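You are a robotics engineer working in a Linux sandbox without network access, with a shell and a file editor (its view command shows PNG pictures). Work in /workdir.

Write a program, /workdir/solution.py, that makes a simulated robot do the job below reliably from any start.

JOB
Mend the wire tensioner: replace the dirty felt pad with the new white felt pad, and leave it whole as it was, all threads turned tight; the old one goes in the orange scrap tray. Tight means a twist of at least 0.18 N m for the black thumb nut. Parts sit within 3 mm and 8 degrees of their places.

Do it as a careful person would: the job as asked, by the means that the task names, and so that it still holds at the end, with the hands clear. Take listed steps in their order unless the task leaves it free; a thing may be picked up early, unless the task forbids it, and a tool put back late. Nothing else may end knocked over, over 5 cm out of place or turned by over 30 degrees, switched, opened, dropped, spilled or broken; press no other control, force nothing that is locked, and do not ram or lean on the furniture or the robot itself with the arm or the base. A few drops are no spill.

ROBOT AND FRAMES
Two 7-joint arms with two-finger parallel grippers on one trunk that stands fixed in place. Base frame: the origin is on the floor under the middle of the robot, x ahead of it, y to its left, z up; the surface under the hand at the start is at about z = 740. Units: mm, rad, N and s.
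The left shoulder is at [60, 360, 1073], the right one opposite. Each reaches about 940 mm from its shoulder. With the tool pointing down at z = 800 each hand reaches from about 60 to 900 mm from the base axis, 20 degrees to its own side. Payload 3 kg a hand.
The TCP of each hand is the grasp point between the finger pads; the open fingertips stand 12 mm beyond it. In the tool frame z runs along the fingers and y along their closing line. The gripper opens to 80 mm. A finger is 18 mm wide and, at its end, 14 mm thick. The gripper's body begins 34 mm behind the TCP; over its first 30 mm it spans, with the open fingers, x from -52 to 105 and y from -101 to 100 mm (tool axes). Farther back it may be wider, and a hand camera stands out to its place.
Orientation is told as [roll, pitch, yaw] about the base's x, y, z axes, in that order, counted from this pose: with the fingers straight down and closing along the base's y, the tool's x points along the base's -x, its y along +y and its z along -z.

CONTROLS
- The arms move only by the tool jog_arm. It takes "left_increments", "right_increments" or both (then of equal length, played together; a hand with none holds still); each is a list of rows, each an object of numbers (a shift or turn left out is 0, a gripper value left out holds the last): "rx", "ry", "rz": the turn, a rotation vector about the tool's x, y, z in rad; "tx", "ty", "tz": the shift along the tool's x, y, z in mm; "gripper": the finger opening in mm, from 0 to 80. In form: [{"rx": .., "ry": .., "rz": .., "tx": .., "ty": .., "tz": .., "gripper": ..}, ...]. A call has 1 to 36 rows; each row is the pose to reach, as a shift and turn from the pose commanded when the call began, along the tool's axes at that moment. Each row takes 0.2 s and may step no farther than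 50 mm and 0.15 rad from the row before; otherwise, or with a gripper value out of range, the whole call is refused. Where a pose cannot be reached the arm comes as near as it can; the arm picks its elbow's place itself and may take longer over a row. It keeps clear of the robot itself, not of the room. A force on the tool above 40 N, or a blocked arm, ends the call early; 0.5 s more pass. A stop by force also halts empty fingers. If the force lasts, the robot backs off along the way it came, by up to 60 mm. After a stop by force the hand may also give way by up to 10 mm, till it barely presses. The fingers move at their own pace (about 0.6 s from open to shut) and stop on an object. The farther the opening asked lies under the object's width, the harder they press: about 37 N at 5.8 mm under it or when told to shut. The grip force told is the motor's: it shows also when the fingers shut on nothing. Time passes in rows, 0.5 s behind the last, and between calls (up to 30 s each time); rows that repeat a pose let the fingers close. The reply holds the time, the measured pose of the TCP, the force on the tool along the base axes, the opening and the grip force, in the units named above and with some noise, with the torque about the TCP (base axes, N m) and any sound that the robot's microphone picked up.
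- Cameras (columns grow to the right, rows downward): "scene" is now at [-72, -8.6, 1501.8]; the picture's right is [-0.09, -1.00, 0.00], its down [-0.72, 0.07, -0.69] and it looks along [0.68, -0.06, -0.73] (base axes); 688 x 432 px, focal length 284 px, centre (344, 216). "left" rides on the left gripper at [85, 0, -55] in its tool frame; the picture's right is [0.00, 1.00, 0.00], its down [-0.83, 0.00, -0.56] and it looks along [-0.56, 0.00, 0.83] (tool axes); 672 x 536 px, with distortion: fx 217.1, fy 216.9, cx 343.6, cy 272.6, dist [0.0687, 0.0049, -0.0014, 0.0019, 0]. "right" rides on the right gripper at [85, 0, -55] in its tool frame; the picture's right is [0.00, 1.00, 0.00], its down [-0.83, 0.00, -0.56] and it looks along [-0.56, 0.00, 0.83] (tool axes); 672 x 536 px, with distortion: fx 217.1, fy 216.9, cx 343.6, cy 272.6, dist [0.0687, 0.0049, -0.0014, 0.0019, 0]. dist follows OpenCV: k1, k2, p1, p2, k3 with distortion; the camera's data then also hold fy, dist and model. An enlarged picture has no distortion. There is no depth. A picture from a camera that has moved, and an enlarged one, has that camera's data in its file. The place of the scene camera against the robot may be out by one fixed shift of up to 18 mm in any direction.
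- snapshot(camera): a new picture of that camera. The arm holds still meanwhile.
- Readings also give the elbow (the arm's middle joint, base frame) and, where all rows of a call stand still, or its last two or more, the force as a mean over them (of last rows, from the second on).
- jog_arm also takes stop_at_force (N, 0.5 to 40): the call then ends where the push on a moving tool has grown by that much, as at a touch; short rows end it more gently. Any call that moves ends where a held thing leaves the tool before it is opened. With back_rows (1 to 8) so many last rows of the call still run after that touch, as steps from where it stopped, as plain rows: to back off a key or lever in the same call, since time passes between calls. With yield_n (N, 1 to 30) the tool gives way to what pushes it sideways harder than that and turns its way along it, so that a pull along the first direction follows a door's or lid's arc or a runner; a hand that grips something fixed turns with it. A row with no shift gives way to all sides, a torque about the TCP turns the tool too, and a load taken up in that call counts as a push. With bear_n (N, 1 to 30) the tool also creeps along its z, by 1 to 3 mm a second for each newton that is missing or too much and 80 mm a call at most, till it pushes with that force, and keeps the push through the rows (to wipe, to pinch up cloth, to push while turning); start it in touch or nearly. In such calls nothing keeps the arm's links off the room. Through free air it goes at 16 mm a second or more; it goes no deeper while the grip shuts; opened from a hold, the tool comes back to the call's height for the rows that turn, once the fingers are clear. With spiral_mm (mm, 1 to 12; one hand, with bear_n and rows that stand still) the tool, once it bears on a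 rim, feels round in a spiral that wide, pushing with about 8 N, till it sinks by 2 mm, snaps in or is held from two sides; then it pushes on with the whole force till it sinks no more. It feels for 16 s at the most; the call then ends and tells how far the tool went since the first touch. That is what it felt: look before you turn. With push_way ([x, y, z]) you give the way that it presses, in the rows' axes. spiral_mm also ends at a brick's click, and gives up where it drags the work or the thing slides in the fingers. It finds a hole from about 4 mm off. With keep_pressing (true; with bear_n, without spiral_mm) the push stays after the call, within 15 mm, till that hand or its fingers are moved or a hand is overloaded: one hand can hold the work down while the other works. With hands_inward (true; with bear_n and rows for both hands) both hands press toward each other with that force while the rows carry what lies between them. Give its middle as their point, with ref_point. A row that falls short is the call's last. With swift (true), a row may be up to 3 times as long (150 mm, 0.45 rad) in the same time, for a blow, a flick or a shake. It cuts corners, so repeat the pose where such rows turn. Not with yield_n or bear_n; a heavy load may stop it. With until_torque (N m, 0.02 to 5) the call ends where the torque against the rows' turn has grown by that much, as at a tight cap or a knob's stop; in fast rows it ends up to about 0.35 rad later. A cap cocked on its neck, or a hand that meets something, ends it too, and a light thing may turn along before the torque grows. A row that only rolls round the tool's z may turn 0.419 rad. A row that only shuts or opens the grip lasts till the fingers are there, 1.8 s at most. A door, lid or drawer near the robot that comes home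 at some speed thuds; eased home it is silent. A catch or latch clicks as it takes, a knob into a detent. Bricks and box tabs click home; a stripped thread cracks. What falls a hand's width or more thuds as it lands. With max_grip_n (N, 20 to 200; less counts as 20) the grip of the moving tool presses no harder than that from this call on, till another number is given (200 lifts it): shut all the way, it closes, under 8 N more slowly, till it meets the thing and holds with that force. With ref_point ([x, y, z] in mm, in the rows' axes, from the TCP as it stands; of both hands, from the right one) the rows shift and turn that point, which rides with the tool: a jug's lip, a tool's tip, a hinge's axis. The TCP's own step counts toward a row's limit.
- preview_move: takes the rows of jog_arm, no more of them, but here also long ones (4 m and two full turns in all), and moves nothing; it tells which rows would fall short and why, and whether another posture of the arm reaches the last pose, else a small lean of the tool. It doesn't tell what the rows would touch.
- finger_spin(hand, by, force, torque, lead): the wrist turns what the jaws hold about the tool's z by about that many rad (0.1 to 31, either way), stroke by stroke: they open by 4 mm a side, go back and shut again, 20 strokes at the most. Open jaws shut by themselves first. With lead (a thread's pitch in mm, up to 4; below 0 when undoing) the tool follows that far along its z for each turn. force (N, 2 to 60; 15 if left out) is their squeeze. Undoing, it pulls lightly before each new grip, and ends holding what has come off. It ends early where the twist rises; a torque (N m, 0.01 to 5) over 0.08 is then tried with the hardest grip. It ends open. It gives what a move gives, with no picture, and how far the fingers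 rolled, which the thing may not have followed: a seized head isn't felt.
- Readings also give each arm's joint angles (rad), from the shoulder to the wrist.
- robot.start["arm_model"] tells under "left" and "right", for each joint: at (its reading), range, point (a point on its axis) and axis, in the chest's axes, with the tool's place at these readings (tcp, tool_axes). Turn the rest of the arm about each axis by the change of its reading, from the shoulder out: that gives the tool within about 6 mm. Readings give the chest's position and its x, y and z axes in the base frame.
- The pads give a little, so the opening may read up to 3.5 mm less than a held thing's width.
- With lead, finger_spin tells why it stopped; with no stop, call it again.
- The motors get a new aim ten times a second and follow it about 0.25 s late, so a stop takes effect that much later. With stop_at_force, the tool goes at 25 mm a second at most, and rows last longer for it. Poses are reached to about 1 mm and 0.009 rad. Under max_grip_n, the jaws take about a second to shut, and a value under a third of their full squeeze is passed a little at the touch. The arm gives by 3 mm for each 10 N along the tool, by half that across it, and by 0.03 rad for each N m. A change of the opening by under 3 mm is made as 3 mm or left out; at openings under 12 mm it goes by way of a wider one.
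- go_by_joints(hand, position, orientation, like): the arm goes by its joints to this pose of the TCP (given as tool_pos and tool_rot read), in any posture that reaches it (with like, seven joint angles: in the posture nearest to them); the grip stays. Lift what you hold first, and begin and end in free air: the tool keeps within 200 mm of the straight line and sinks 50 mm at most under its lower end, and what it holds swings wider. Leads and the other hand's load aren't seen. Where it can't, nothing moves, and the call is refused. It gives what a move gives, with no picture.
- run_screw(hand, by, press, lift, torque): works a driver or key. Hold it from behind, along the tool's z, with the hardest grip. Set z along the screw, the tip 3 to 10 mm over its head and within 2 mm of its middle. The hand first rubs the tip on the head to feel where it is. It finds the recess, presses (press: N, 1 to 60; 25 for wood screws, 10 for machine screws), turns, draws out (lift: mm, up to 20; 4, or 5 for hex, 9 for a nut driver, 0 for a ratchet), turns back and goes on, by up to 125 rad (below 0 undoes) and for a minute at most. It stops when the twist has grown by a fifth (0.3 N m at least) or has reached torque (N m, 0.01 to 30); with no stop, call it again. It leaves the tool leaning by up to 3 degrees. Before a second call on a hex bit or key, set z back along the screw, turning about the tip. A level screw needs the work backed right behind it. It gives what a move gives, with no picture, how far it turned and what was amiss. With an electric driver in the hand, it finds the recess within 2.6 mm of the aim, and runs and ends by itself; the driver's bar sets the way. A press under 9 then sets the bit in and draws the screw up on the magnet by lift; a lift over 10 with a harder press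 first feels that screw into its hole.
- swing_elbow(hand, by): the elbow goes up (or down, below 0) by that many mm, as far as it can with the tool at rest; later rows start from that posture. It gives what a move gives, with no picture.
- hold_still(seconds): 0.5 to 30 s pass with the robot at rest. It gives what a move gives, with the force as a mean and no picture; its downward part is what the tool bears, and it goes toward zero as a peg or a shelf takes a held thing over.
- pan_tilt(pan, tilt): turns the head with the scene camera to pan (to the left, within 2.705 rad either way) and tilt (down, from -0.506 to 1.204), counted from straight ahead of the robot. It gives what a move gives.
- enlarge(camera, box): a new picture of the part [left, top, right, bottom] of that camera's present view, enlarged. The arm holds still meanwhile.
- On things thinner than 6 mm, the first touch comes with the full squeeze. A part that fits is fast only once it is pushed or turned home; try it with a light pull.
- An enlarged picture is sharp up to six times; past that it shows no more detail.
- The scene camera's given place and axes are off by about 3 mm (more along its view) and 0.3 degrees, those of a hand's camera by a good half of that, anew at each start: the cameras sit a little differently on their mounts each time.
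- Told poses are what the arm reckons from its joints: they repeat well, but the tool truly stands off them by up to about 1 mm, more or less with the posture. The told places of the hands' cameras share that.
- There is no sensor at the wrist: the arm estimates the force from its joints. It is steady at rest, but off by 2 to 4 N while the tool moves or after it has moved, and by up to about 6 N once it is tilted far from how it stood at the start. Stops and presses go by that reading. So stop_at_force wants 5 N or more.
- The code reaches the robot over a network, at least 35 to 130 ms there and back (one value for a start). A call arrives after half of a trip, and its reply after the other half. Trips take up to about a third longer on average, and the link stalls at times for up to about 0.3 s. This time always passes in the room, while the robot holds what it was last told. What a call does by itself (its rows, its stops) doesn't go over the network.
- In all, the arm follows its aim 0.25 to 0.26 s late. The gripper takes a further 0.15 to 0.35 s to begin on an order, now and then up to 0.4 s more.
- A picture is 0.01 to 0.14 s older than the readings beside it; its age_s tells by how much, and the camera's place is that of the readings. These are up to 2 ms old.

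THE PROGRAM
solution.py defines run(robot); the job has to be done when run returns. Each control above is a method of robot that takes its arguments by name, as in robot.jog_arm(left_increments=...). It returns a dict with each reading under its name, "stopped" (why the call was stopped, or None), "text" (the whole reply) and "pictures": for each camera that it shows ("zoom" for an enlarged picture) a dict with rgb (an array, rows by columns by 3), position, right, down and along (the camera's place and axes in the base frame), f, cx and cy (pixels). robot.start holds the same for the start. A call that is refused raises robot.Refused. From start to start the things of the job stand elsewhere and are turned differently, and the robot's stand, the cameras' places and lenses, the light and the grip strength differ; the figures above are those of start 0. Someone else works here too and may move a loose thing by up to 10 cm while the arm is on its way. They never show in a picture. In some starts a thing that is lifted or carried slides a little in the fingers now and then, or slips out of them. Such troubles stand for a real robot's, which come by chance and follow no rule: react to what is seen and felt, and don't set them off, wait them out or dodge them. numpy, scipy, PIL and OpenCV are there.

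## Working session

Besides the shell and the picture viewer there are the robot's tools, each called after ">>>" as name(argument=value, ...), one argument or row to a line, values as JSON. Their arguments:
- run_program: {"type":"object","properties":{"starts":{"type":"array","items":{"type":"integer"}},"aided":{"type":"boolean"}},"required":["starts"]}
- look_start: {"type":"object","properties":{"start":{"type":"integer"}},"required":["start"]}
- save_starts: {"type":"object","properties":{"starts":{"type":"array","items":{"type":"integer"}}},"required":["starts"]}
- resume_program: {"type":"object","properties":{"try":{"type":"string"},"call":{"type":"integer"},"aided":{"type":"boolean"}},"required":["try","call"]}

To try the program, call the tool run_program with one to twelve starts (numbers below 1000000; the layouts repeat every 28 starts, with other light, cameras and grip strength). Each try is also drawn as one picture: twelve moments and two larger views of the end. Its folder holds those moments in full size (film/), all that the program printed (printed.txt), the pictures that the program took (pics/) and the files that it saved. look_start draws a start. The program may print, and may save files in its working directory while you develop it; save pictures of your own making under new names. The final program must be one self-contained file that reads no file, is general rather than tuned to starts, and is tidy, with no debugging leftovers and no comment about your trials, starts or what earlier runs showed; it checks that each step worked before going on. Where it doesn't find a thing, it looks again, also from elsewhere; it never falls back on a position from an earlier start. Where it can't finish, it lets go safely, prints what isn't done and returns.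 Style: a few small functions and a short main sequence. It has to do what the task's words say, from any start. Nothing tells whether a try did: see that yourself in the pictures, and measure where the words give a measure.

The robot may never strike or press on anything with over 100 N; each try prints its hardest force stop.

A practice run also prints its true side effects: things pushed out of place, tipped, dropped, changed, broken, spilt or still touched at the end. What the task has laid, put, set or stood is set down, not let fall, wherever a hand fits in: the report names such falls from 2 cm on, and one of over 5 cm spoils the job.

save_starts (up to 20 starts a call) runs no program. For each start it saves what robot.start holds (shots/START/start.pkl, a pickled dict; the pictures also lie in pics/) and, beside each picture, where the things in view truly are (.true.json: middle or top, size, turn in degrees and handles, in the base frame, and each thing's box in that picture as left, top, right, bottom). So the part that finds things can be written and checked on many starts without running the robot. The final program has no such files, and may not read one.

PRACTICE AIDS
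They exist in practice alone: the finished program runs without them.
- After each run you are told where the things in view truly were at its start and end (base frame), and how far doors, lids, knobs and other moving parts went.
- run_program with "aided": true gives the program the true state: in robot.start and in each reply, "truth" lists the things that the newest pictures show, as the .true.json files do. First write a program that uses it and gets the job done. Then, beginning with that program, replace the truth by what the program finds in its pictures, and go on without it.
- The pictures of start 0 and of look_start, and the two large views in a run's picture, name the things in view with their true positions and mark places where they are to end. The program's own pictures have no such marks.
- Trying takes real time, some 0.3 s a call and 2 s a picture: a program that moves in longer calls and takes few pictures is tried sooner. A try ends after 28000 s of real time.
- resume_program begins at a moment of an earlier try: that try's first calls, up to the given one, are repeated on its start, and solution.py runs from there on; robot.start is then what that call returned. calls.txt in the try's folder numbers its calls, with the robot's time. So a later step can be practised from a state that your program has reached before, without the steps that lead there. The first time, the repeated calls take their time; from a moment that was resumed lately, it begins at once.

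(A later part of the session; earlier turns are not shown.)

>>> run_program(
  starts=[224,225,227,229,231,234,238,240,242,244,247,251],
)

```text
start 224: the program ran to its end; ended at 695 s after 218 calls; force stops 0; side effects: none; picture: runs/033_start224/film.png
truly, at the start (base frame, mm): tensioner plate middle [633.0, 72.0, 777.0], turned -41.0 degrees; pink wear disc middle [603.0, 98.0, 770.0], turned -41.0 degrees; white felt pad middle [641.0, 258.0, 750.0], turned -100.0 degrees; brass pressure disc middle [603.0, 98.0, 787.0], turned -41.0 degrees; red spring bush middle [603.0, 98.0, 799.0], turned -41.0 degrees; large wire pulley middle [665.0, 66.0, 774.0], turned -41.0 degrees; small wire pulley middle [676.0, 10.0, 774.0], turned -41.0 degrees; black thumb nut middle [603.0, 98.0, 813.0], turned -41.0 degrees; blue axle cap middle [665.0, 66.0, 788.0], turned -41.0 degrees; blue axle cap middle [676.0, 10.0, 788.0], turned -41.0 degrees; dirty felt pad middle [603.0, 98.0, 778.0], turned -41.0 degrees; orange scrap tray top [646.0, -287.0, 744.0], turned -71.0 degrees; spares board middle [641.0, 258.0, 743.0], turned -100.0 degrees; orange scrap tray middle [646.0, -287.0, 751.0], turned -71.0 degrees; tensioner leaflet middle [910.0, -26.0, 873.0], turned -91.0 degrees
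truly, at the end (base frame, mm): tensioner plate middle [633.0, 72.0, 777.0], turned -41.0 degrees; pink wear disc middle [603.0, 98.0, 770.0], turned -41.0 degrees; white felt pad middle [603.0, 98.0, 778.0], turned -93.0 degrees; brass pressure disc middle [602.0, 98.0, 787.0], turned -41.0 degrees; red spring bush middle [602.0, 98.0, 799.0], turned -41.0 degrees; large wire pulley middle [664.0, 66.0, 774.0], turned -41.0 degrees; small wire pulley middle [676.0, 11.0, 774.0], turned -41.0 degrees; black thumb nut middle [602.0, 98.0, 813.0], turned -72.0 degrees; blue axle cap middle [664.0, 66.0, 788.0], turned -41.0 degrees; blue axle cap middle [676.0, 11.0, 788.0], turned -41.0 degrees; dirty felt pad middle [647.0, -287.0, 748.0], turned -40.0 degrees; orange scrap tray top [646.0, -287.0, 744.0], turned -71.0 degrees; spares board middle [641.0, 258.0, 743.0], turned -100.0 degrees; orange scrap tray middle [646.0, -287.0, 751.0], turned -71.0 degrees
The tensioner is mended.

start 225: the program ran to its end; ended at 715 s after 225 calls; force stops 0; side effects: none; picture: runs/033_start225/film.png
truly, at the start (base frame, mm): tensioner plate middle [544.0, -65.0, 777.0], turned -80.0 degrees; pink wear disc middle [537.0, -26.0, 770.0], turned -80.0 degrees; white felt pad middle [666.0, 248.0, 750.0], turned -92.0 degrees; brass pressure disc middle [537.0, -26.0, 787.0], turned -80.0 degrees; red spring bush middle [537.0, -26.0, 799.0], turned -80.0 degrees; large wire pulley middle [564.0, -90.0, 774.0], turned -80.0 degrees; small wire pulley middle [539.0, -140.0, 774.0], turned -80.0 degrees; black thumb nut middle [537.0, -26.0, 813.0], turned -80.0 degrees; blue axle cap middle [564.0, -90.0, 788.0], turned -80.0 degrees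; blue axle cap middle [539.0, -140.0, 788.0], turned -80.0 degrees; dirty felt pad middle [537.0, -26.0, 778.0], turned -80.0 degrees; orange scrap tray top [650.0, -283.0, 744.0], turned -96.0 degrees; spares board middle [666.0, 248.0, 743.0], turned -92.0 degrees; orange scrap tray middle [650.0, -283.0, 751.0], turned -96.0 degrees
truly, at the end (base frame, mm): tensioner plate middle [543.0, -65.0, 777.0], turned -79.0 degrees; pink wear disc middle [536.0, -26.0, 770.0], turned -80.0 degrees; white felt pad middle [536.0, -25.0, 778.0], turned -129.0 degrees; brass pressure disc middle [536.0, -26.0, 787.0], turned -79.0 degrees; red spring bush middle [536.0, -25.0, 799.0], turned -80.0 degrees; large wire pulley middle [564.0, -89.0, 774.0], turned -79.0 degrees; small wire pulley middle [539.0, -140.0, 774.0], turned -80.0 degrees; black thumb nut middle [535.0, -25.0, 813.0], turned -114.0 degrees; blue axle cap middle [564.0, -89.0, 788.0], turned -79.0 degrees; blue axle cap middle [538.0, -140.0, 788.0], turned -79.0 degrees; dirty felt pad middle [654.0, -283.0, 748.0], turned -42.0 degrees; orange scrap tray top [651.0, -283.0, 744.0], turned -96.0 degrees; spares board middle [666.0, 248.0, 743.0], turned -92.0 degrees; orange scrap tray middle [651.0, -283.0, 751.0], turned -96.0 degrees
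The tensioner is mended.

start 227: the program ran to its end; ended at 714 s after 222 calls; force stops 0; side effects: none; picture: runs/033_start227/film.png
truly, at the start (base frame, mm): tensioner plate middle [722.0, 14.0, 777.0], turned -97.0 degrees; pink wear disc middle [727.0, 54.0, 770.0], turned -97.0 degrees; white felt pad middle [667.0, 297.0, 750.0], turned -91.0 degrees; brass pressure disc middle [727.0, 54.0, 787.0], turned -97.0 degrees; red spring bush middle [727.0, 54.0, 799.0], turned -97.0 degrees; large wire pulley middle [734.0, -15.0, 774.0], turned -97.0 degrees; small wire pulley middle [695.0, -56.0, 774.0], turned -97.0 degrees; black thumb nut middle [727.0, 54.0, 813.0], turned -97.0 degrees; blue axle cap middle [734.0, -15.0, 788.0], turned -97.0 degrees; blue axle cap middle [695.0, -56.0, 788.0], turned -97.0 degrees; dirty felt pad middle [727.0, 54.0, 778.0], turned -97.0 degrees; orange scrap tray top [649.0, -232.0, 744.0], turned -78.0 degrees; spares board middle [667.0, 297.0, 743.0], turned -91.0 degrees; orange scrap tray middle [649.0, -232.0, 751.0], turned -78.0 degrees; blue work t-shirt middle [919.0, -341.0, 786.0], its own corners (two of the hem, then the upper outer ends) [[1017.0, -384.0, 742.0], [985.0, -366.0, 741.0], [1016.0, -301.0, 770.0], [1015.0, -316.0, 744.0]], the middle of its top edge [860.0, -319.0, 818.0], 12% lying open; tensioner leaflet middle [910.0, 64.0, 873.0], turned -85.0 degrees
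truly, at the end (base frame, mm): tensioner plate middle [721.0, 15.0, 777.0], turned -97.0 degrees; pink wear disc middle [727.0, 54.0, 770.0], turned -97.0 degrees; white felt pad middle [726.0, 54.0, 778.0], turned -46.0 degrees; brass pressure disc middle [726.0, 54.0, 787.0], turned -100.0 degrees; red spring bush middle [726.0, 55.0, 799.0], turned -100.0 degrees; large wire pulley middle [734.0, -15.0, 774.0], turned -97.0 degrees; small wire pulley middle [695.0, -55.0, 774.0], turned -97.0 degrees; black thumb nut middle [726.0, 55.0, 813.0], turned -152.0 degrees; blue axle cap middle [734.0, -15.0, 788.0], turned -97.0 degrees; blue axle cap middle [695.0, -55.0, 788.0], turned -97.0 degrees; dirty felt pad middle [651.0, -234.0, 748.0], turned -143.0 degrees; orange scrap tray top [649.0, -232.0, 744.0], turned -78.0 degrees; spares board middle [667.0, 297.0, 743.0], turned -91.0 degrees; orange scrap tray middle [649.0, -232.0, 751.0], turned -78.0 degrees
The tensioner is mended.

start 229: the program ran to its end; ended at 694 s after 212 calls; force stops 0; side effects: none; picture: runs/033_start229/film.png
truly, at the start (base frame, mm): tensioner plate middle [684.0, 51.0, 777.0], turned -51.0 degrees; pink wear disc middle [659.0, 82.0, 770.0], turned -51.0 degrees; white felt pad middle [722.0, 286.0, 750.0], turned -89.0 degrees; brass pressure disc middle [659.0, 82.0, 787.0], turned -51.0 degrees; red spring bush middle [659.0, 82.0, 799.0], turned -51.0 degrees; large wire pulley middle [714.0, 39.0, 774.0], turned -51.0 degrees; small wire pulley middle [716.0, -17.0, 774.0], turned -51.0 degrees; black thumb nut middle [659.0, 82.0, 813.0], turned -51.0 degrees; blue axle cap middle [714.0, 39.0, 788.0], turned -51.0 degrees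; blue axle cap middle [716.0, -17.0, 788.0], turned -51.0 degrees; dirty felt pad middle [659.0, 82.0, 778.0], turned -51.0 degrees; orange scrap tray top [720.0, -235.0, 744.0], turned -76.0 degrees; orange scrap tray middle [720.0, -235.0, 751.0], turned -76.0 degrees; spares board middle [722.0, 286.0, 743.0], turned -89.0 degrees
truly, at the end (base frame, mm): tensioner plate middle [684.0, 51.0, 777.0], turned -51.0 degrees; pink wear disc middle [659.0, 82.0, 770.0], turned -51.0 degrees; white felt pad middle [659.0, 81.0, 778.0], turned -96.0 degrees; brass pressure disc middle [658.0, 82.0, 787.0], turned -51.0 degrees; red spring bush middle [658.0, 81.0, 799.0], turned -51.0 degrees; large wire pulley middle [714.0, 39.0, 774.0], turned -51.0 degrees; small wire pulley middle [716.0, -17.0, 774.0], turned -51.0 degrees; black thumb nut middle [658.0, 82.0, 813.0], turned -81.0 degrees; blue axle cap middle [714.0, 39.0, 788.0], turned -51.0 degrees; blue axle cap middle [716.0, -17.0, 788.0], turned -51.0 degrees; dirty felt pad middle [721.0, -237.0, 748.0], turned -43.0 degrees; orange scrap tray top [720.0, -235.0, 744.0], turned -76.0 degrees; spares board middle [722.0, 286.0, 743.0], turned -89.0 degrees; orange scrap tray middle [720.0, -235.0, 751.0], turned -76.0 degrees
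The tensioner is mended.

start 231: the program ran to its end; ended at 733 s after 235 calls; force stops 0; side effects: none; picture: runs/033_start231/film.png
truly, at the start (base frame, mm): tensioner plate middle [592.0, -59.0, 777.0], turned -84.0 degrees; pink wear disc middle [588.0, -20.0, 770.0], turned -84.0 degrees; white felt pad middle [712.0, 243.0, 750.0], turned -87.0 degrees; brass pressure disc middle [588.0, -20.0, 787.0], turned -84.0 degrees; red spring bush middle [588.0, -20.0, 799.0], turned -84.0 degrees; large wire pulley middle [611.0, -86.0, 774.0], turned -84.0 degrees; small wire pulley middle [582.0, -134.0, 774.0], turned -84.0 degrees; black thumb nut middle [588.0, -20.0, 813.0], turned -84.0 degrees; blue axle cap middle [611.0, -86.0, 788.0], turned -84.0 degrees; blue axle cap middle [582.0, -134.0, 788.0], turned -84.0 degrees; dirty felt pad middle [588.0, -20.0, 778.0], turned -84.0 degrees; orange scrap tray top [698.0, -255.0, 744.0], turned -81.0 degrees; spares board middle [712.0, 243.0, 743.0], turned -87.0 degrees; orange scrap tray middle [698.0, -255.0, 751.0], turned -81.0 degrees
truly, at the end (base frame, mm): tensioner plate middle [592.0, -59.0, 777.0], turned -84.0 degrees; pink wear disc middle [587.0, -19.0, 770.0], turned -84.0 degrees; white felt pad middle [587.0, -19.0, 778.0], turned -132.0 degrees; brass pressure disc middle [587.0, -19.0, 787.0], turned -78.0 degrees; red spring bush middle [587.0, -19.0, 799.0], turned -83.0 degrees; large wire pulley middle [610.0, -85.0, 774.0], turned -84.0 degrees; small wire pulley middle [582.0, -134.0, 774.0], turned -84.0 degrees; black thumb nut middle [587.0, -19.0, 813.0], turned -112.0 degrees; blue axle cap middle [611.0, -85.0, 788.0], turned -84.0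 degrees; blue axle cap middle [582.0, -134.0, 788.0], turned -84.0 degrees; dirty felt pad middle [699.0, -254.0, 748.0], turned -38.0 degrees; orange scrap tray top [698.0, -254.0, 744.0], turned -81.0 degrees; spares board middle [712.0, 243.0, 743.0], turned -87.0 degrees; orange scrap tray middle [698.0, -254.0, 751.0], turned -81.0 degrees
The tensioner is mended.

start 234: the program ran to its end; ended at 700 s after 217 calls; force stops 0; side effects: none; picture: runs/033_start234/film.png
truly, at the start (base frame, mm): tensioner plate middle [542.0, 2.0, 777.0], turned -126.0 degrees; pink wear disc middle [565.0, 35.0, 770.0], turned -126.0 degrees; white felt pad middle [597.0, 203.0, 750.0], turned -101.0 degrees; brass pressure disc middle [565.0, 35.0, 787.0], turned -126.0 degrees; red spring bush middle [565.0, 35.0, 799.0], turned -126.0 degrees; large wire pulley middle [538.0, -30.0, 774.0], turned -126.0 degrees; small wire pulley middle [485.0, -46.0, 774.0], turned -126.0 degrees; black thumb nut middle [565.0, 35.0, 813.0], turned -126.0 degrees; blue axle cap middle [538.0, -30.0, 788.0], turned -126.0 degrees; blue axle cap middle [485.0, -46.0, 788.0], turned -126.0 degrees; dirty felt pad middle [565.0, 35.0, 778.0], turned -126.0 degrees; orange scrap tray top [641.0, -290.0, 744.0], turned -79.0 degrees; spares board middle [597.0, 203.0, 743.0], turned -101.0 degrees; orange scrap tray middle [641.0, -290.0, 751.0], turned -79.0 degrees; blue work t-shirt middle [868.0, -441.0, 786.0], its own corners (two of the hem, then the upper outer ends) [[967.0, -484.0, 742.0], [935.0, -466.0, 741.0], [965.0, -402.0, 770.0], [965.0, -416.0, 744.0]], the middle of its top edge [810.0, -419.0, 818.0], 12% lying open
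truly, at the end (base frame, mm): tensioner plate middle [540.0, 4.0, 777.0], turned -125.0 degrees; pink wear disc middle [563.0, 36.0, 770.0], turned -125.0 degrees; white felt pad middle [563.0, 36.0, 778.0], turned -86.0 degrees; brass pressure disc middle [563.0, 36.0, 787.0], turned -126.0 degrees; red spring bush middle [563.0, 36.0, 799.0], turned -126.0 degrees; large wire pulley middle [537.0, -29.0, 774.0], turned -125.0 degrees; small wire pulley middle [484.0, -46.0, 774.0], turned -125.0 degrees; black thumb nut middle [563.0, 37.0, 813.0], turned -161.0 degrees; blue axle cap middle [537.0, -28.0, 788.0], turned -125.0 degrees; blue axle cap middle [484.0, -46.0, 788.0], turned -125.0 degrees; dirty felt pad middle [642.0, -294.0, 748.0], turned -141.0 degrees; orange scrap tray top [641.0, -290.0, 744.0], turned -79.0 degrees; spares board middle [597.0, 203.0, 743.0], turned -101.0 degrees; orange scrap tray middle [641.0, -290.0, 751.0], turned -79.0 degrees; blue work t-shirt middle [868.0, -441.0, 786.0], its own corners (two of the hem, then the upper outer ends) [[967.0, -484.0, 742.0], [935.0, -466.0, 741.0], [965.0, -402.0, 770.0], [965.0, -416.0, 744.0]], the middle of its top edge [810.0, -419.0, 818.0], 12% lying open
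The tensioner is mended.

start 238: the program ran to its end; ended at 759 s after 263 calls; force stops 0; side effects: none; picture: runs/033_start238/film.png
truly, at the start (base frame, mm): tensioner plate middle [547.0, 29.0, 777.0], turned -73.0 degrees; pink wear disc middle [535.0, 67.0, 770.0], turned -73.0 degrees; white felt pad middle [603.0, 279.0, 750.0], turned -90.0 degrees; brass pressure disc middle [535.0, 67.0, 787.0], turned -73.0 degrees; red spring bush middle [535.0, 67.0, 799.0], turned -73.0 degrees; large wire pulley middle [570.0, 7.0, 774.0], turned -73.0 degrees; small wire pulley middle [551.0, -46.0, 774.0], turned -73.0 degrees; black thumb nut middle [535.0, 67.0, 813.0], turned -73.0 degrees; blue axle cap middle [570.0, 7.0, 788.0], turned -73.0 degrees; blue axle cap middle [551.0, -46.0, 788.0], turned -73.0 degrees; dirty felt pad middle [535.0, 67.0, 778.0], turned -73.0 degrees; orange scrap tray top [644.0, -196.0, 744.0], turned -91.0 degrees; spares board middle [603.0, 279.0, 743.0], turned -90.0 degrees; orange scrap tray middle [644.0, -196.0, 751.0], turned -91.0 degrees; tensioner leaflet middle [866.0, 49.0, 873.0], turned -93.0 degrees; blue work t-shirt middle [868.0, -341.0, 786.0], its own corners (two of the hem, then the upper outer ends) [[967.0, -384.0, 742.0], [935.0, -366.0, 741.0], [965.0, -302.0, 770.0], [965.0, -316.0, 744.0]], the middle of its top edge [810.0, -319.0, 818.0], 12% lying open
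truly, at the end (base frame, mm): tensioner plate middle [546.0, 30.0, 777.0], turned -72.0 degrees; pink wear disc middle [534.0, 68.0, 770.0], turned -72.0 degrees; white felt pad middle [534.0, 68.0, 778.0], turned -110.0 degrees; brass pressure disc middle [533.0, 68.0, 787.0], turned -72.0 degrees; red spring bush middle [534.0, 68.0, 799.0], turned -72.0 degrees; large wire pulley middle [569.0, 8.0, 774.0], turned -72.0 degrees; small wire pulley middle [551.0, -45.0, 774.0], turned -72.0 degrees; black thumb nut middle [533.0, 68.0, 813.0], turned -105.0 degrees; blue axle cap middle [569.0, 8.0, 788.0], turned -72.0 degrees; blue axle cap middle [551.0, -45.0, 788.0], turned -72.0 degrees; dirty felt pad middle [645.0, -196.0, 748.0], turned -42.0 degrees; orange scrap tray top [645.0, -196.0, 744.0], turned -91.0 degrees; spares board middle [603.0, 279.0, 743.0], turned -90.0 degrees; orange scrap tray middle [645.0, -196.0, 751.0], turned -91.0 degrees; blue work t-shirt middle [868.0, -341.0, 786.0], its own corners (two of the hem, then the upper outer ends) [[967.0, -384.0, 742.0], [935.0, -366.0, 741.0], [965.0, -302.0, 770.0], [965.0, -316.0, 744.0]], the middle of its top edge [810.0, -319.0, 818.0], 12% lying open
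Setback: the white felt pad is not in the left hand
Setback: the white felt pad is not in the left hand
The tensioner is mended.

start 240: the program ran to its end; ended at 691 s after 216 calls; force stops 0; side effects: none; picture: runs/033_start240/film.png
truly, at the start (base frame, mm): tensioner plate middle [635.0, 35.0, 777.0], turned -71.0 degrees; pink wear disc middle [622.0, 72.0, 770.0], turned -71.0 degrees; white felt pad middle [685.0, 261.0, 750.0], turned -90.0 degrees; brass pressure disc middle [622.0, 72.0, 787.0], turned -71.0 degrees; red spring bush middle [622.0, 72.0, 799.0], turned -71.0 degrees; large wire pulley middle [659.0, 13.0, 774.0], turned -71.0 degrees; small wire pulley middle [641.0, -40.0, 774.0], turned -71.0 degrees; black thumb nut middle [622.0, 72.0, 813.0], turned -71.0 degrees; blue axle cap middle [659.0, 13.0, 788.0], turned -71.0 degrees; blue axle cap middle [641.0, -40.0, 788.0], turned -71.0 degrees; dirty felt pad middle [622.0, 72.0, 778.0], turned -71.0 degrees; orange scrap tray top [672.0, -287.0, 744.0], turned -76.0 degrees; orange scrap tray middle [672.0, -287.0, 751.0], turned -76.0 degrees; spares board middle [685.0, 261.0, 743.0], turned -90.0 degrees; blue work t-shirt middle [918.0, -391.0, 786.0], its own corners (two of the hem, then the upper outer ends) [[1017.0, -434.0, 742.0], [985.0, -416.0, 741.0], [1015.0, -352.0, 770.0], [1015.0, -366.0, 744.0]], the middle of its top edge [860.0, -369.0, 818.0], 12% lying open; tensioner leaflet middle [906.0, 9.0, 873.0], turned -84.0 degrees
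truly, at the end (base frame, mm): tensioner plate middle [634.0, 35.0, 777.0], turned -71.0 degrees; pink wear disc middle [621.0, 72.0, 770.0], turned -71.0 degrees; white felt pad middle [621.0, 73.0, 778.0], turned -119.0 degrees; brass pressure disc middle [621.0, 72.0, 787.0], turned -71.0 degrees; red spring bush middle [621.0, 72.0, 799.0], turned -71.0 degrees; large wire pulley middle [658.0, 14.0, 774.0], turned -71.0 degrees; small wire pulley middle [640.0, -40.0, 774.0], turned -71.0 degrees; black thumb nut middle [621.0, 73.0, 813.0], turned -102.0 degrees; blue axle cap middle [658.0, 14.0, 788.0], turned -71.0 degrees; blue axle cap middle [640.0, -40.0, 788.0], turned -71.0 degrees; dirty felt pad middle [672.0, -289.0, 748.0], turned -40.0 degrees; orange scrap tray top [672.0, -286.0, 744.0], turned -76.0 degrees; spares board middle [685.0, 261.0, 743.0], turned -90.0 degrees; orange scrap tray middle [672.0, -286.0, 751.0], turned -76.0 degrees
The tensioner is mended.

start 242: the program ran to its end; ended at 694 s after 221 calls; force stops 0; side effects: none; picture: runs/033_start242/film.png
truly, at the start (base frame, mm): tensioner plate middle [611.0, -30.0, 777.0], turned -51.0 degrees; pink wear disc middle [586.0, 1.0, 770.0], turned -51.0 degrees; white felt pad middle [593.0, 215.0, 750.0], turned -83.0 degrees; brass pressure disc middle [586.0, 1.0, 787.0], turned -51.0 degrees; red spring bush middle [586.0, 1.0, 799.0], turned -51.0 degrees; large wire pulley middle [641.0, -42.0, 774.0], turned -51.0 degrees; small wire pulley middle [642.0, -98.0, 774.0], turned -51.0 degrees; black thumb nut middle [586.0, 1.0, 813.0], turned -51.0 degrees; blue axle cap middle [641.0, -42.0, 788.0], turned -51.0 degrees; blue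 axle cap middle [642.0, -98.0, 788.0], turned -51.0 degrees; dirty felt pad middle [586.0, 1.0, 778.0], turned -51.0 degrees; orange scrap tray top [606.0, -267.0, 744.0], turned -115.0 degrees; orange scrap tray middle [606.0, -267.0, 751.0], turned -115.0 degrees; spares board middle [593.0, 215.0, 743.0], turned -83.0 degrees; tensioner leaflet middle [865.0, -38.0, 873.0], turned -92.0 degrees
truly, at the end (base frame, mm): tensioner plate middle [610.0, -30.0, 777.0], turned -51.0 degrees; pink wear disc middle [585.0, 1.0, 770.0], turned -51.0 degrees; white felt pad middle [585.0, 1.0, 778.0], turned -90.0 degrees; brass pressure disc middle [585.0, 2.0, 787.0], turned -51.0 degrees; red spring bush middle [585.0, 1.0, 799.0], turned -51.0 degrees; large wire pulley middle [640.0, -42.0, 774.0], turned -51.0 degrees; small wire pulley middle [642.0, -98.0, 774.0], turned -51.0 degrees; black thumb nut middle [585.0, 1.0, 813.0], turned -81.0 degrees; blue axle cap middle [640.0, -42.0, 788.0], turned -51.0 degrees; blue axle cap middle [642.0, -98.0, 788.0], turned -51.0 degrees; dirty felt pad middle [608.0, -267.0, 748.0], turned -43.0 degrees; orange scrap tray top [606.0, -267.0, 744.0], turned -115.0 degrees; spares board middle [593.0, 215.0, 743.0], turned -83.0 degrees; orange scrap tray middle [606.0, -267.0, 751.0], turned -115.0 degrees; blue work t-shirt middle [868.0, -391.0, 786.0], its own corners (two of the hem, then the upper outer ends) [[967.0, -434.0, 742.0], [935.0, -416.0, 741.0], [965.0, -352.0, 770.0], [965.0, -366.0, 744.0]], the middle of its top edge [810.0, -369.0, 818.0], 12% lying open
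The tensioner is mended.

start 244: the program ran to its end; ended at 691 s after 217 calls; force stops 0; side effects: none; picture: runs/033_start244/film.png
truly, at the start (base frame, mm): tensioner plate middle [558.0, -14.0, 777.0], turned -84.0 degrees; pink wear disc middle [553.0, 25.0, 770.0], turned -84.0 degrees; white felt pad middle [666.0, 194.0, 750.0], turned -94.0 degrees; brass pressure disc middle [553.0, 25.0, 787.0], turned -84.0 degrees; red spring bush middle [553.0, 25.0, 799.0], turned -84.0 degrees; large wire pulley middle [577.0, -40.0, 774.0], turned -84.0 degrees; small wire pulley middle [548.0, -89.0, 774.0], turned -84.0 degrees; black thumb nut middle [553.0, 25.0, 813.0], turned -84.0 degrees; blue axle cap middle [577.0, -40.0, 788.0], turned -84.0 degrees; blue axle cap middle [548.0, -89.0, 788.0], turned -84.0 degrees; dirty felt pad middle [553.0, 25.0, 778.0], turned -84.0 degrees; orange scrap tray top [670.0, -342.0, 744.0], turned -90.0 degrees; orange scrap tray middle [670.0, -342.0, 751.0], turned -90.0 degrees; spares board middle [666.0, 194.0, 743.0], turned -94.0 degrees; tensioner leaflet middle [903.0, -40.0, 873.0], turned -88.0 degrees; blue work t-shirt middle [918.0, -441.0, 786.0], its own corners (two of the hem, then the upper outer ends) [[1017.0, -484.0, 742.0], [985.0, -466.0, 741.0], [1015.0, -402.0, 770.0], [1015.0, -416.0, 744.0]], the middle of its top edge [860.0, -419.0, 818.0], 12% lying open
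truly, at the end (base frame, mm): tensioner plate middle [557.0, -14.0, 777.0], turned -83.0 degrees; pink wear disc middle [553.0, 26.0, 770.0], turned -83.0 degrees; white felt pad middle [552.0, 26.0, 778.0], turned -130.0 degrees; brass pressure disc middle [552.0, 26.0, 787.0], turned -82.0 degrees; red spring bush middle [553.0, 26.0, 799.0], turned -83.0 degrees; large wire pulley middle [576.0, -40.0, 774.0], turned -83.0 degrees; small wire pulley middle [548.0, -88.0, 774.0], turned -83.0 degrees; black thumb nut middle [552.0, 26.0, 813.0], turned -116.0 degrees; blue axle cap middle [576.0, -40.0, 788.0], turned -83.0 degrees; blue axle cap middle [548.0, -88.0, 788.0], turned -83.0 degrees; dirty felt pad middle [672.0, -342.0, 748.0], turned -36.0 degrees; orange scrap tray top [670.0, -342.0, 744.0], turned -90.0 degrees; orange scrap tray middle [670.0, -342.0, 751.0], turned -90.0 degrees; spares board middle [666.0, 194.0, 743.0], turned -94.0 degrees
The tensioner is mended.

start 247: the program ran to its end; ended at 734 s after 228 calls; force stops 0; side effects: none; picture: runs/033_start247/film.png
truly, at the start (base frame, mm): tensioner plate middle [552.0, -31.0, 777.0], turned -54.0 degrees; pink wear disc middle [529.0, 1.0, 770.0], turned -54.0 degrees; white felt pad middle [597.0, 183.0, 750.0], turned -97.0 degrees; brass pressure disc middle [529.0, 1.0, 787.0], turned -54.0 degrees; red spring bush middle [529.0, 1.0, 799.0], turned -54.0 degrees; large wire pulley middle [582.0, -44.0, 774.0], turned -54.0 degrees; small wire pulley middle [581.0, -100.0, 774.0], turned -54.0 degrees; black thumb nut middle [529.0, 1.0, 813.0], turned -54.0 degrees; blue axle cap middle [582.0, -44.0, 788.0], turned -54.0 degrees;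 blue axle cap middle [581.0, -100.0, 788.0], turned -54.0 degrees; dirty felt pad middle [529.0, 1.0, 778.0], turned -54.0 degrees; orange scrap tray top [627.0, -326.0, 744.0], turned -95.0 degrees; orange scrap tray middle [627.0, -326.0, 751.0], turned -95.0 degrees; spares board middle [597.0, 183.0, 743.0], turned -97.0 degrees; tensioner leaflet middle [871.0, -50.0, 873.0], turned -89.0 degrees; blue work t-shirt middle [868.0, -441.0, 786.0], its own corners (two of the hem, then the upper outer ends) [[967.0, -484.0, 742.0], [935.0, -466.0, 741.0], [965.0, -402.0, 770.0], [965.0, -416.0, 744.0]], the middle of its top edge [810.0, -419.0, 818.0], 12% lying open
truly, at the end (base frame, mm): tensioner plate middle [552.0, -31.0, 777.0], turned -54.0 degrees; pink wear disc middle [529.0, 2.0, 770.0], turned -54.0 degrees; white felt pad middle [529.0, 1.0, 778.0], turned -106.0 degrees; brass pressure disc middle [529.0, 1.0, 787.0], turned -54.0 degrees; red spring bush middle [528.0, 2.0, 799.0], turned -54.0 degrees; large wire pulley middle [582.0, -44.0, 774.0], turned -54.0 degrees; small wire pulley middle [581.0, -100.0, 774.0], turned -54.0 degrees; black thumb nut middle [529.0, 2.0, 813.0], turned -100.0 degrees; blue axle cap middle [582.0, -44.0, 788.0], turned -54.0 degrees; blue axle cap middle [581.0, -100.0, 788.0], turned -54.0 degrees; dirty felt pad middle [627.0, -326.0, 748.0], turned -58.0 degrees; orange scrap tray top [627.0, -326.0, 744.0], turned -95.0 degrees; orange scrap tray middle [627.0, -326.0, 751.0], turned -95.0 degrees; spares board middle [597.0, 183.0, 743.0], turned -97.0 degrees; blue work t-shirt middle [868.0, -441.0, 786.0], its own corners (two of the hem, then the upper outer ends) [[967.0, -484.0, 742.0], [935.0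, -466.0, 741.0], [965.0, -402.0, 770.0], [965.0, -416.0, 744.0]], the middle of its top edge [810.0, -419.0, 818.0], 12% lying open
The tensioner is mended.

start 251: the program ran to its end; ended at 711 s after 218 calls; force stops 0; side effects: none; picture: runs/033_start251/film.png
truly, at the start (base frame, mm): tensioner plate middle [722.0, -16.0, 777.0], turned -97.0 degrees; pink wear disc middle [727.0, 24.0, 770.0], turned -97.0 degrees; white felt pad middle [665.0, 302.0, 750.0], turned -89.0 degrees; brass pressure disc middle [727.0, 24.0, 787.0], turned -97.0 degrees; red spring bush middle [727.0, 24.0, 799.0], turned -97.0 degrees; large wire pulley middle [734.0, -46.0, 774.0], turned -97.0 degrees; small wire pulley middle [695.0, -86.0, 774.0], turned -97.0 degrees; black thumb nut middle [727.0, 24.0, 813.0], turned -97.0 degrees; blue axle cap middle [734.0, -46.0, 788.0], turned -97.0 degrees; blue axle cap middle [695.0, -86.0, 788.0], turned -97.0 degrees; dirty felt pad middle [727.0, 24.0, 778.0], turned -97.0 degrees; orange scrap tray top [651.0, -230.0, 744.0], turned -71.0 degrees; spares board middle [665.0, 302.0, 743.0], turned -89.0 degrees; orange scrap tray middle [651.0, -230.0, 751.0], turned -71.0 degrees; tensioner leaflet middle [914.0, 26.0, 873.0], turned -89.0 degrees
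truly, at the end (base frame, mm): tensioner plate middle [719.0, -14.0, 777.0], turned -96.0 degrees; pink wear disc middle [724.0, 26.0, 770.0], turned -96.0 degrees; white felt pad middle [723.0, 26.0, 778.0], turned -43.0 degrees; brass pressure disc middle [724.0, 26.0, 787.0], turned -96.0 degrees; red spring bush middle [724.0, 26.0, 799.0], turned -96.0 degrees; large wire pulley middle [732.0, -43.0, 774.0], turned -96.0 degrees; small wire pulley middle [694.0, -84.0, 774.0], turned -96.0 degrees; black thumb nut middle [723.0, 26.0, 813.0], turned -140.0 degrees; blue axle cap middle [732.0, -43.0, 788.0], turned -96.0 degrees; blue axle cap middle [694.0, -84.0, 788.0], turned -96.0 degrees; dirty felt pad middle [655.0, -233.0, 748.0], turned -145.0 degrees; orange scrap tray top [651.0, -230.0, 744.0], turned -71.0 degrees; spares board middle [665.0, 302.0, 743.0], turned -89.0 degrees; orange scrap tray middle [651.0, -230.0, 751.0], turned -71.0 degrees
The tensioner is mended.
```

View /workdir/runs/033_start251/film.png

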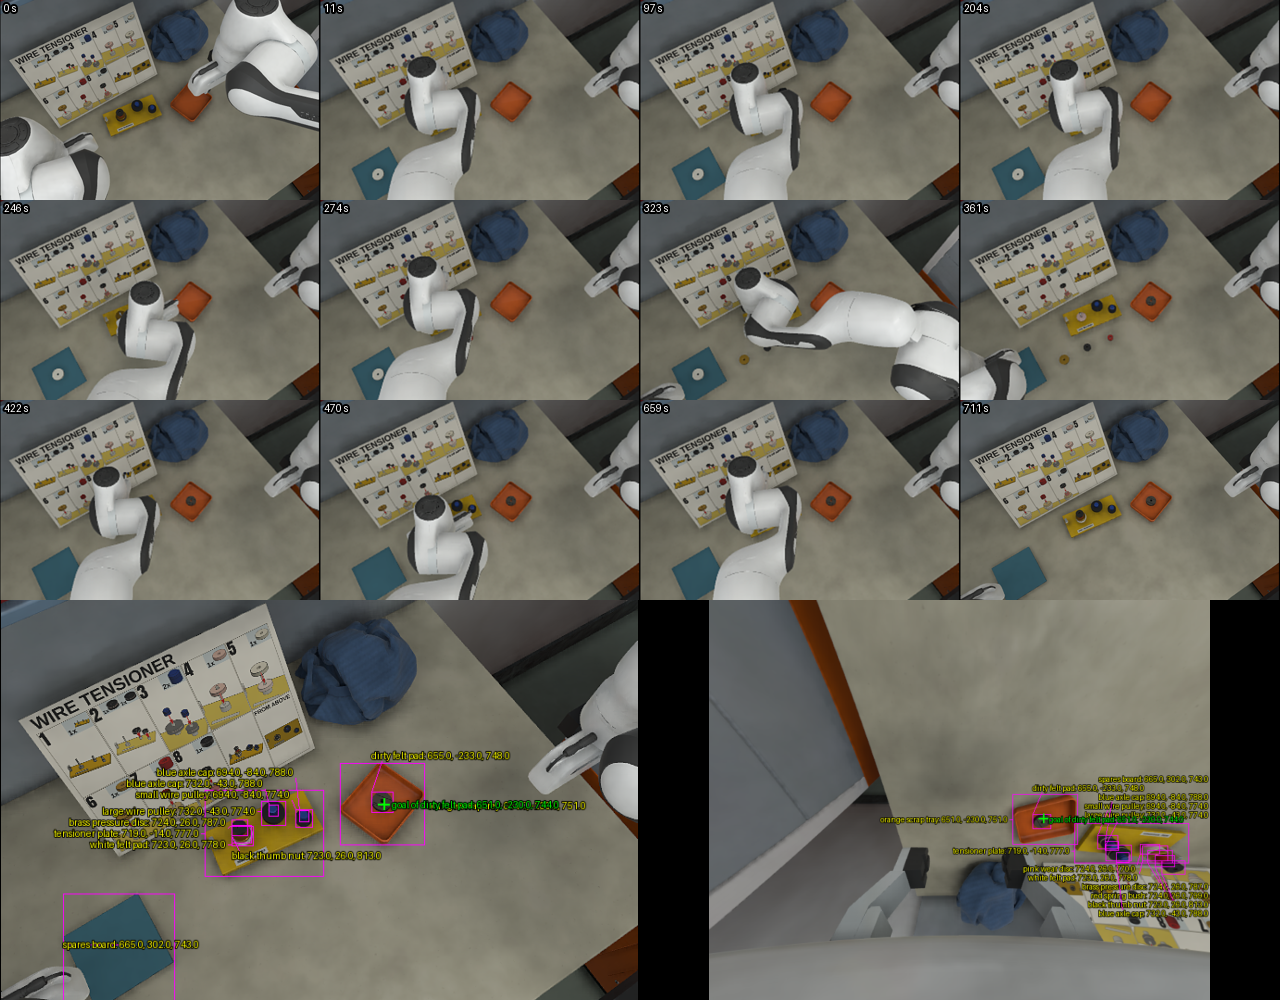

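View /workdir/runs/033_start238/film.png

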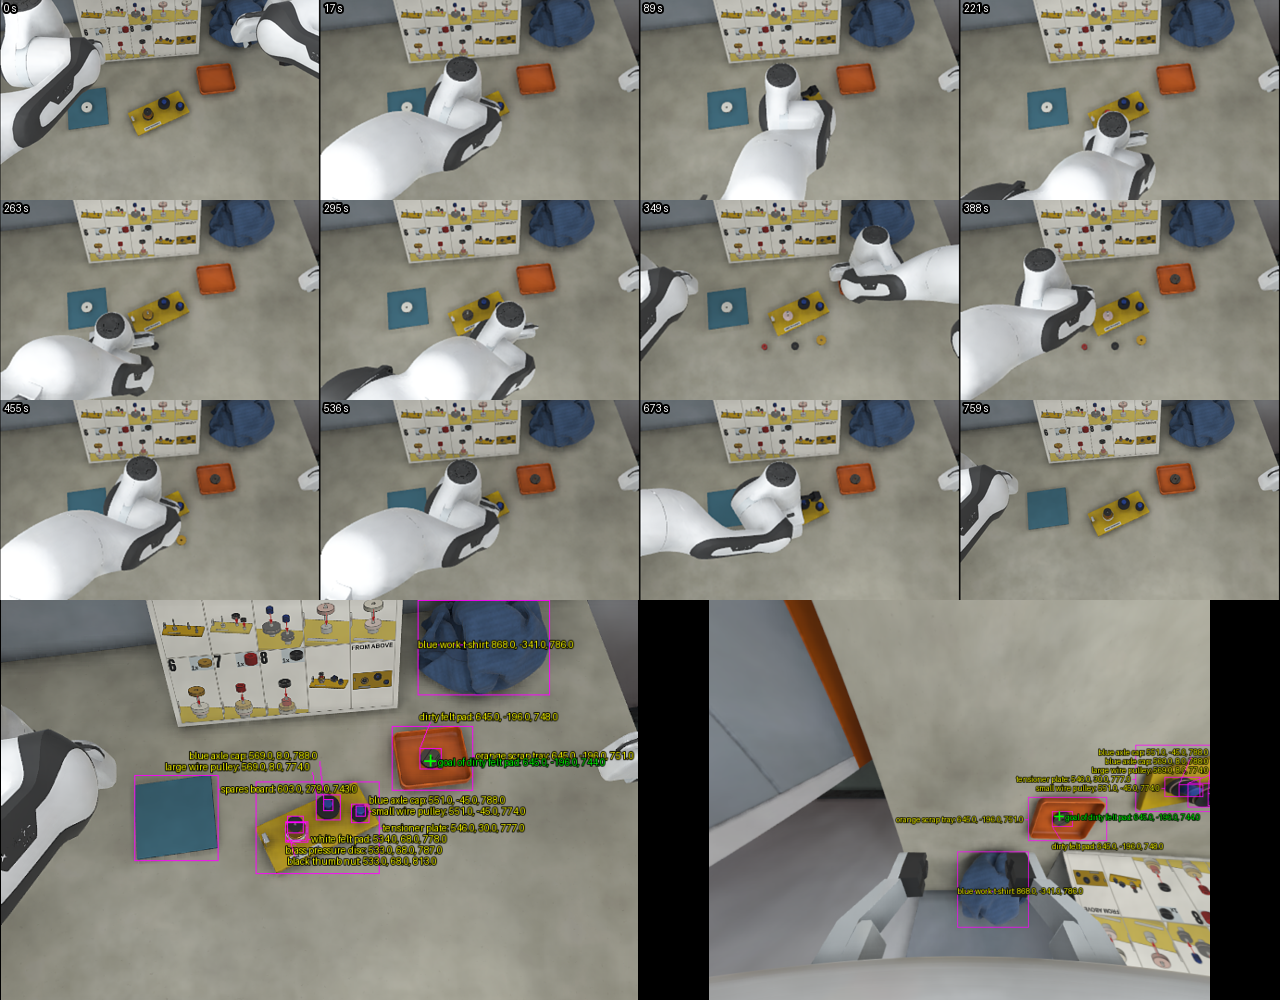

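```bash
cd /workdir; ls runs/033_start251 runs/033_start251/film; cat runs/033_start251/calls.txt | cut -c1-200 | head -230
```

```text
runs/033_start251:
calls.txt
film
film.png
pics
printed.txt
solution.py

runs/033_start251/film:
00_0s.png
01_11s.png
02_97s.png
03_204s.png
04_246s.png
05_274s.png
06_323s.png
07_361s.png
08_422s.png
09_470s.png
10_659s.png
11_711s.png
1 2.2 s jog_arm
2 4.4 s jog_arm
3 5.5 s go_by_joints
4 5.6 s snapshot
5 6.9 s jog_arm
6 7.0 s enlarge
7 8.1 s jog_arm
8 8.1 s snapshot
9 11.0 s jog_arm
10 11.1 s enlarge
11 14.1 s jog_arm
12 14.2 s snapshot
13 17.2 s jog_arm
14 17.3 s enlarge
15 18.6 s jog_arm
16 19.6 s jog_arm
17 21.8 s jog_arm
18 21.8 s enlarge
19 23.6 s jog_arm
20 96.7 s finger_spin
21 158.7 s finger_spin
22 204.2 s finger_spin
23 205.3 s jog_arm
24 206.3 s jog_arm
25 209.5 s jog_arm
26 213.6 s jog_arm
27 218.5 s jog_arm
28 220.0 s jog_arm
29 221.1 s jog_arm
30 222.3 s jog_arm
31 224.1 s jog_arm
32 225.0 s jog_arm
33 228.0 s jog_arm
34 228.1 s enlarge
35 229.7 s jog_arm
36 232.3 s jog_arm
37 232.3 s snapshot
38 235.4 s jog_arm
39 235.4 s enlarge
40 236.6 s jog_arm
41 239.2 s jog_arm
42 239.2 s enlarge
43 240.6 s jog_arm
44 243.0 s jog_arm
45 244.0 s jog_arm
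46 246.1 s jog_arm
47 250.3 s jog_arm
48 255.3 s jog_arm
49 257.0 s jog_arm
50 258.1 s jog_arm
51 259.3 s jog_arm
52 261.1 s jog_arm
53 262.1 s jog_arm
54 265.0 s jog_arm
55 265.1 s enlarge
56 266.7 s jog_arm
57 269.3 s jog_arm
58 269.3 s snapshot
59 272.4 s jog_arm
60 272.4 s enlarge
61 273.8 s jog_arm
62 274.8 s jog_arm
63 277.7 s jog_arm
64 277.8 s enlarge
65 279.5 s jog_arm
66 282.5 s jog_arm
67 283.4 s jog_arm
68 285.6 s jog_arm
69 289.8 s jog_arm
70 293.9 s jog_arm
71 295.6 s jog_arm
72 296.7 s jog_arm
73 297.9 s jog_arm
74 299.7 s jog_arm
75 300.6 s jog_arm
76 303.6 s jog_arm
77 303.6 s enlarge
78 305.3 s jog_arm
79 307.8 s jog_arm
80 310.8 s jog_arm
81 312.0 s go_by_joints
82 312.1 s snapshot
83 313.4 s jog_arm
84 313.5 s enlarge
85 316.6 s jog_arm
86 316.6 s enlarge
87 317.8 s jog_arm
88 317.8 s enlarge
89 319.1 s jog_arm
90 320.1 s jog_arm
91 323.4 s jog_arm
92 323.5 s enlarge
93 325.8 s jog_arm
94 329.2 s jog_arm
95 330.2 s jog_arm
96 332.5 s jog_arm
97 332.6 s snapshot
98 333.8 s jog_arm
99 337.8 s jog_arm
100 342.7 s jog_arm
101 344.3 s jog_arm
102 345.8 s jog_arm
103 347.0 s jog_arm
104 348.8 s jog_arm
105 349.7 s jog_arm
106 352.5 s jog_arm
107 352.6 s enlarge
108 354.2 s jog_arm
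109 355.3 s jog_arm
110 355.4 s snapshot
111 358.2 s jog_arm
112 359.8 s jog_arm
113 359.8 s snapshot
114 361.4 s jog_arm
115 361.4 s enlarge
116 362.8 s jog_arm
117 362.8 s enlarge
118 365.3 s jog_arm
119 367.9 s jog_arm
120 367.9 s enlarge
121 368.9 s jog_arm
122 369.9 s jog_arm
123 372.7 s jog_arm
124 372.7 s enlarge
125 374.7 s jog_arm
126 376.7 s jog_arm
127 379.4 s jog_arm
128 379.4 s enlarge
129 379.5 s enlarge
130 380.6 s jog_arm
131 381.6 s jog_arm
132 382.6 s jog_arm
133 385.3 s jog_arm
134 390.3 s jog_arm
135 392.1 s jog_arm
136 393.2 s jog_arm
137 395.0 s jog_arm
138 395.9 s jog_arm
139 396.0 s enlarge
140 398.3 s jog_arm
141 401.3 s jog_arm
142 401.3 s enlarge
143 402.6 s jog_arm
144 403.5 s jog_arm
145 406.1 s jog_arm
146 406.1 s enlarge
147 407.3 s jog_arm
148 409.5 s jog_arm
149 411.7 s jog_arm
150 411.7 s enlarge
151 411.8 s enlarge
152 413.0 s jog_arm
153 413.9 s jog_arm
154 414.9 s jog_arm
155 415.9 s jog_arm
156 418.4 s jog_arm
157 422.4 s jog_arm
158 424.4 s jog_arm
159 425.6 s jog_arm
160 427.1 s jog_arm
161 428.1 s jog_arm
162 428.1 s enlarge
163 430.4 s jog_arm
164 433.4 s jog_arm
165 433.5 s enlarge
166 434.7 s jog_arm
167 435.6 s jog_arm
168 438.2 s jog_arm
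169 438.3 s enlarge
170 439.4 s jog_arm
171 441.6 s jog_arm
172 443.8 s jog_arm
173 443.8 s enlarge
174 443.9 s enlarge
175 445.1 s jog_arm
176 447.9 s jog_arm
177 450.8 s jog_arm
178 452.6 s jog_arm
179 453.7 s jog_arm
180 455.1 s jog_arm
181 456.1 s jog_arm
182 456.1 s enlarge
183 458.5 s jog_arm
184 461.5 s jog_arm
185 461.5 s enlarge
186 462.8 s jog_arm
187 463.7 s jog_arm
188 466.5 s jog_arm
189 466.5 s enlarge
190 468.2 s jog_arm
191 470.4 s jog_arm
192 472.6 s jog_arm
193 472.6 s enlarge
194 472.7 s enlarge
195 473.9 s jog_arm
196 476.1 s jog_arm
197 477.7 s jog_arm
198 494.8 s jog_arm
199 562.2 s finger_spin
200 625.7 s finger_spin
201 649.8 s finger_spin
202 651.1 s jog_arm
203 652.2 s jog_arm
204 655.6 s jog_arm
205 659.0 s jog_arm
206 659.2 s enlarge
207 660.4 s jog_arm
208 662.6 s jog_arm
209 662.7 s enlarge
210 663.9 s jog_arm
211 677.1 s finger_spin
212 690.0 s finger_spin
213 702.9 s finger_spin
214 704.1 s jog_arm
215 705.5 s jog_arm
216 707.5 s jog_arm
217 707.5 s enlarge
218 710.9 s jog_arm
```

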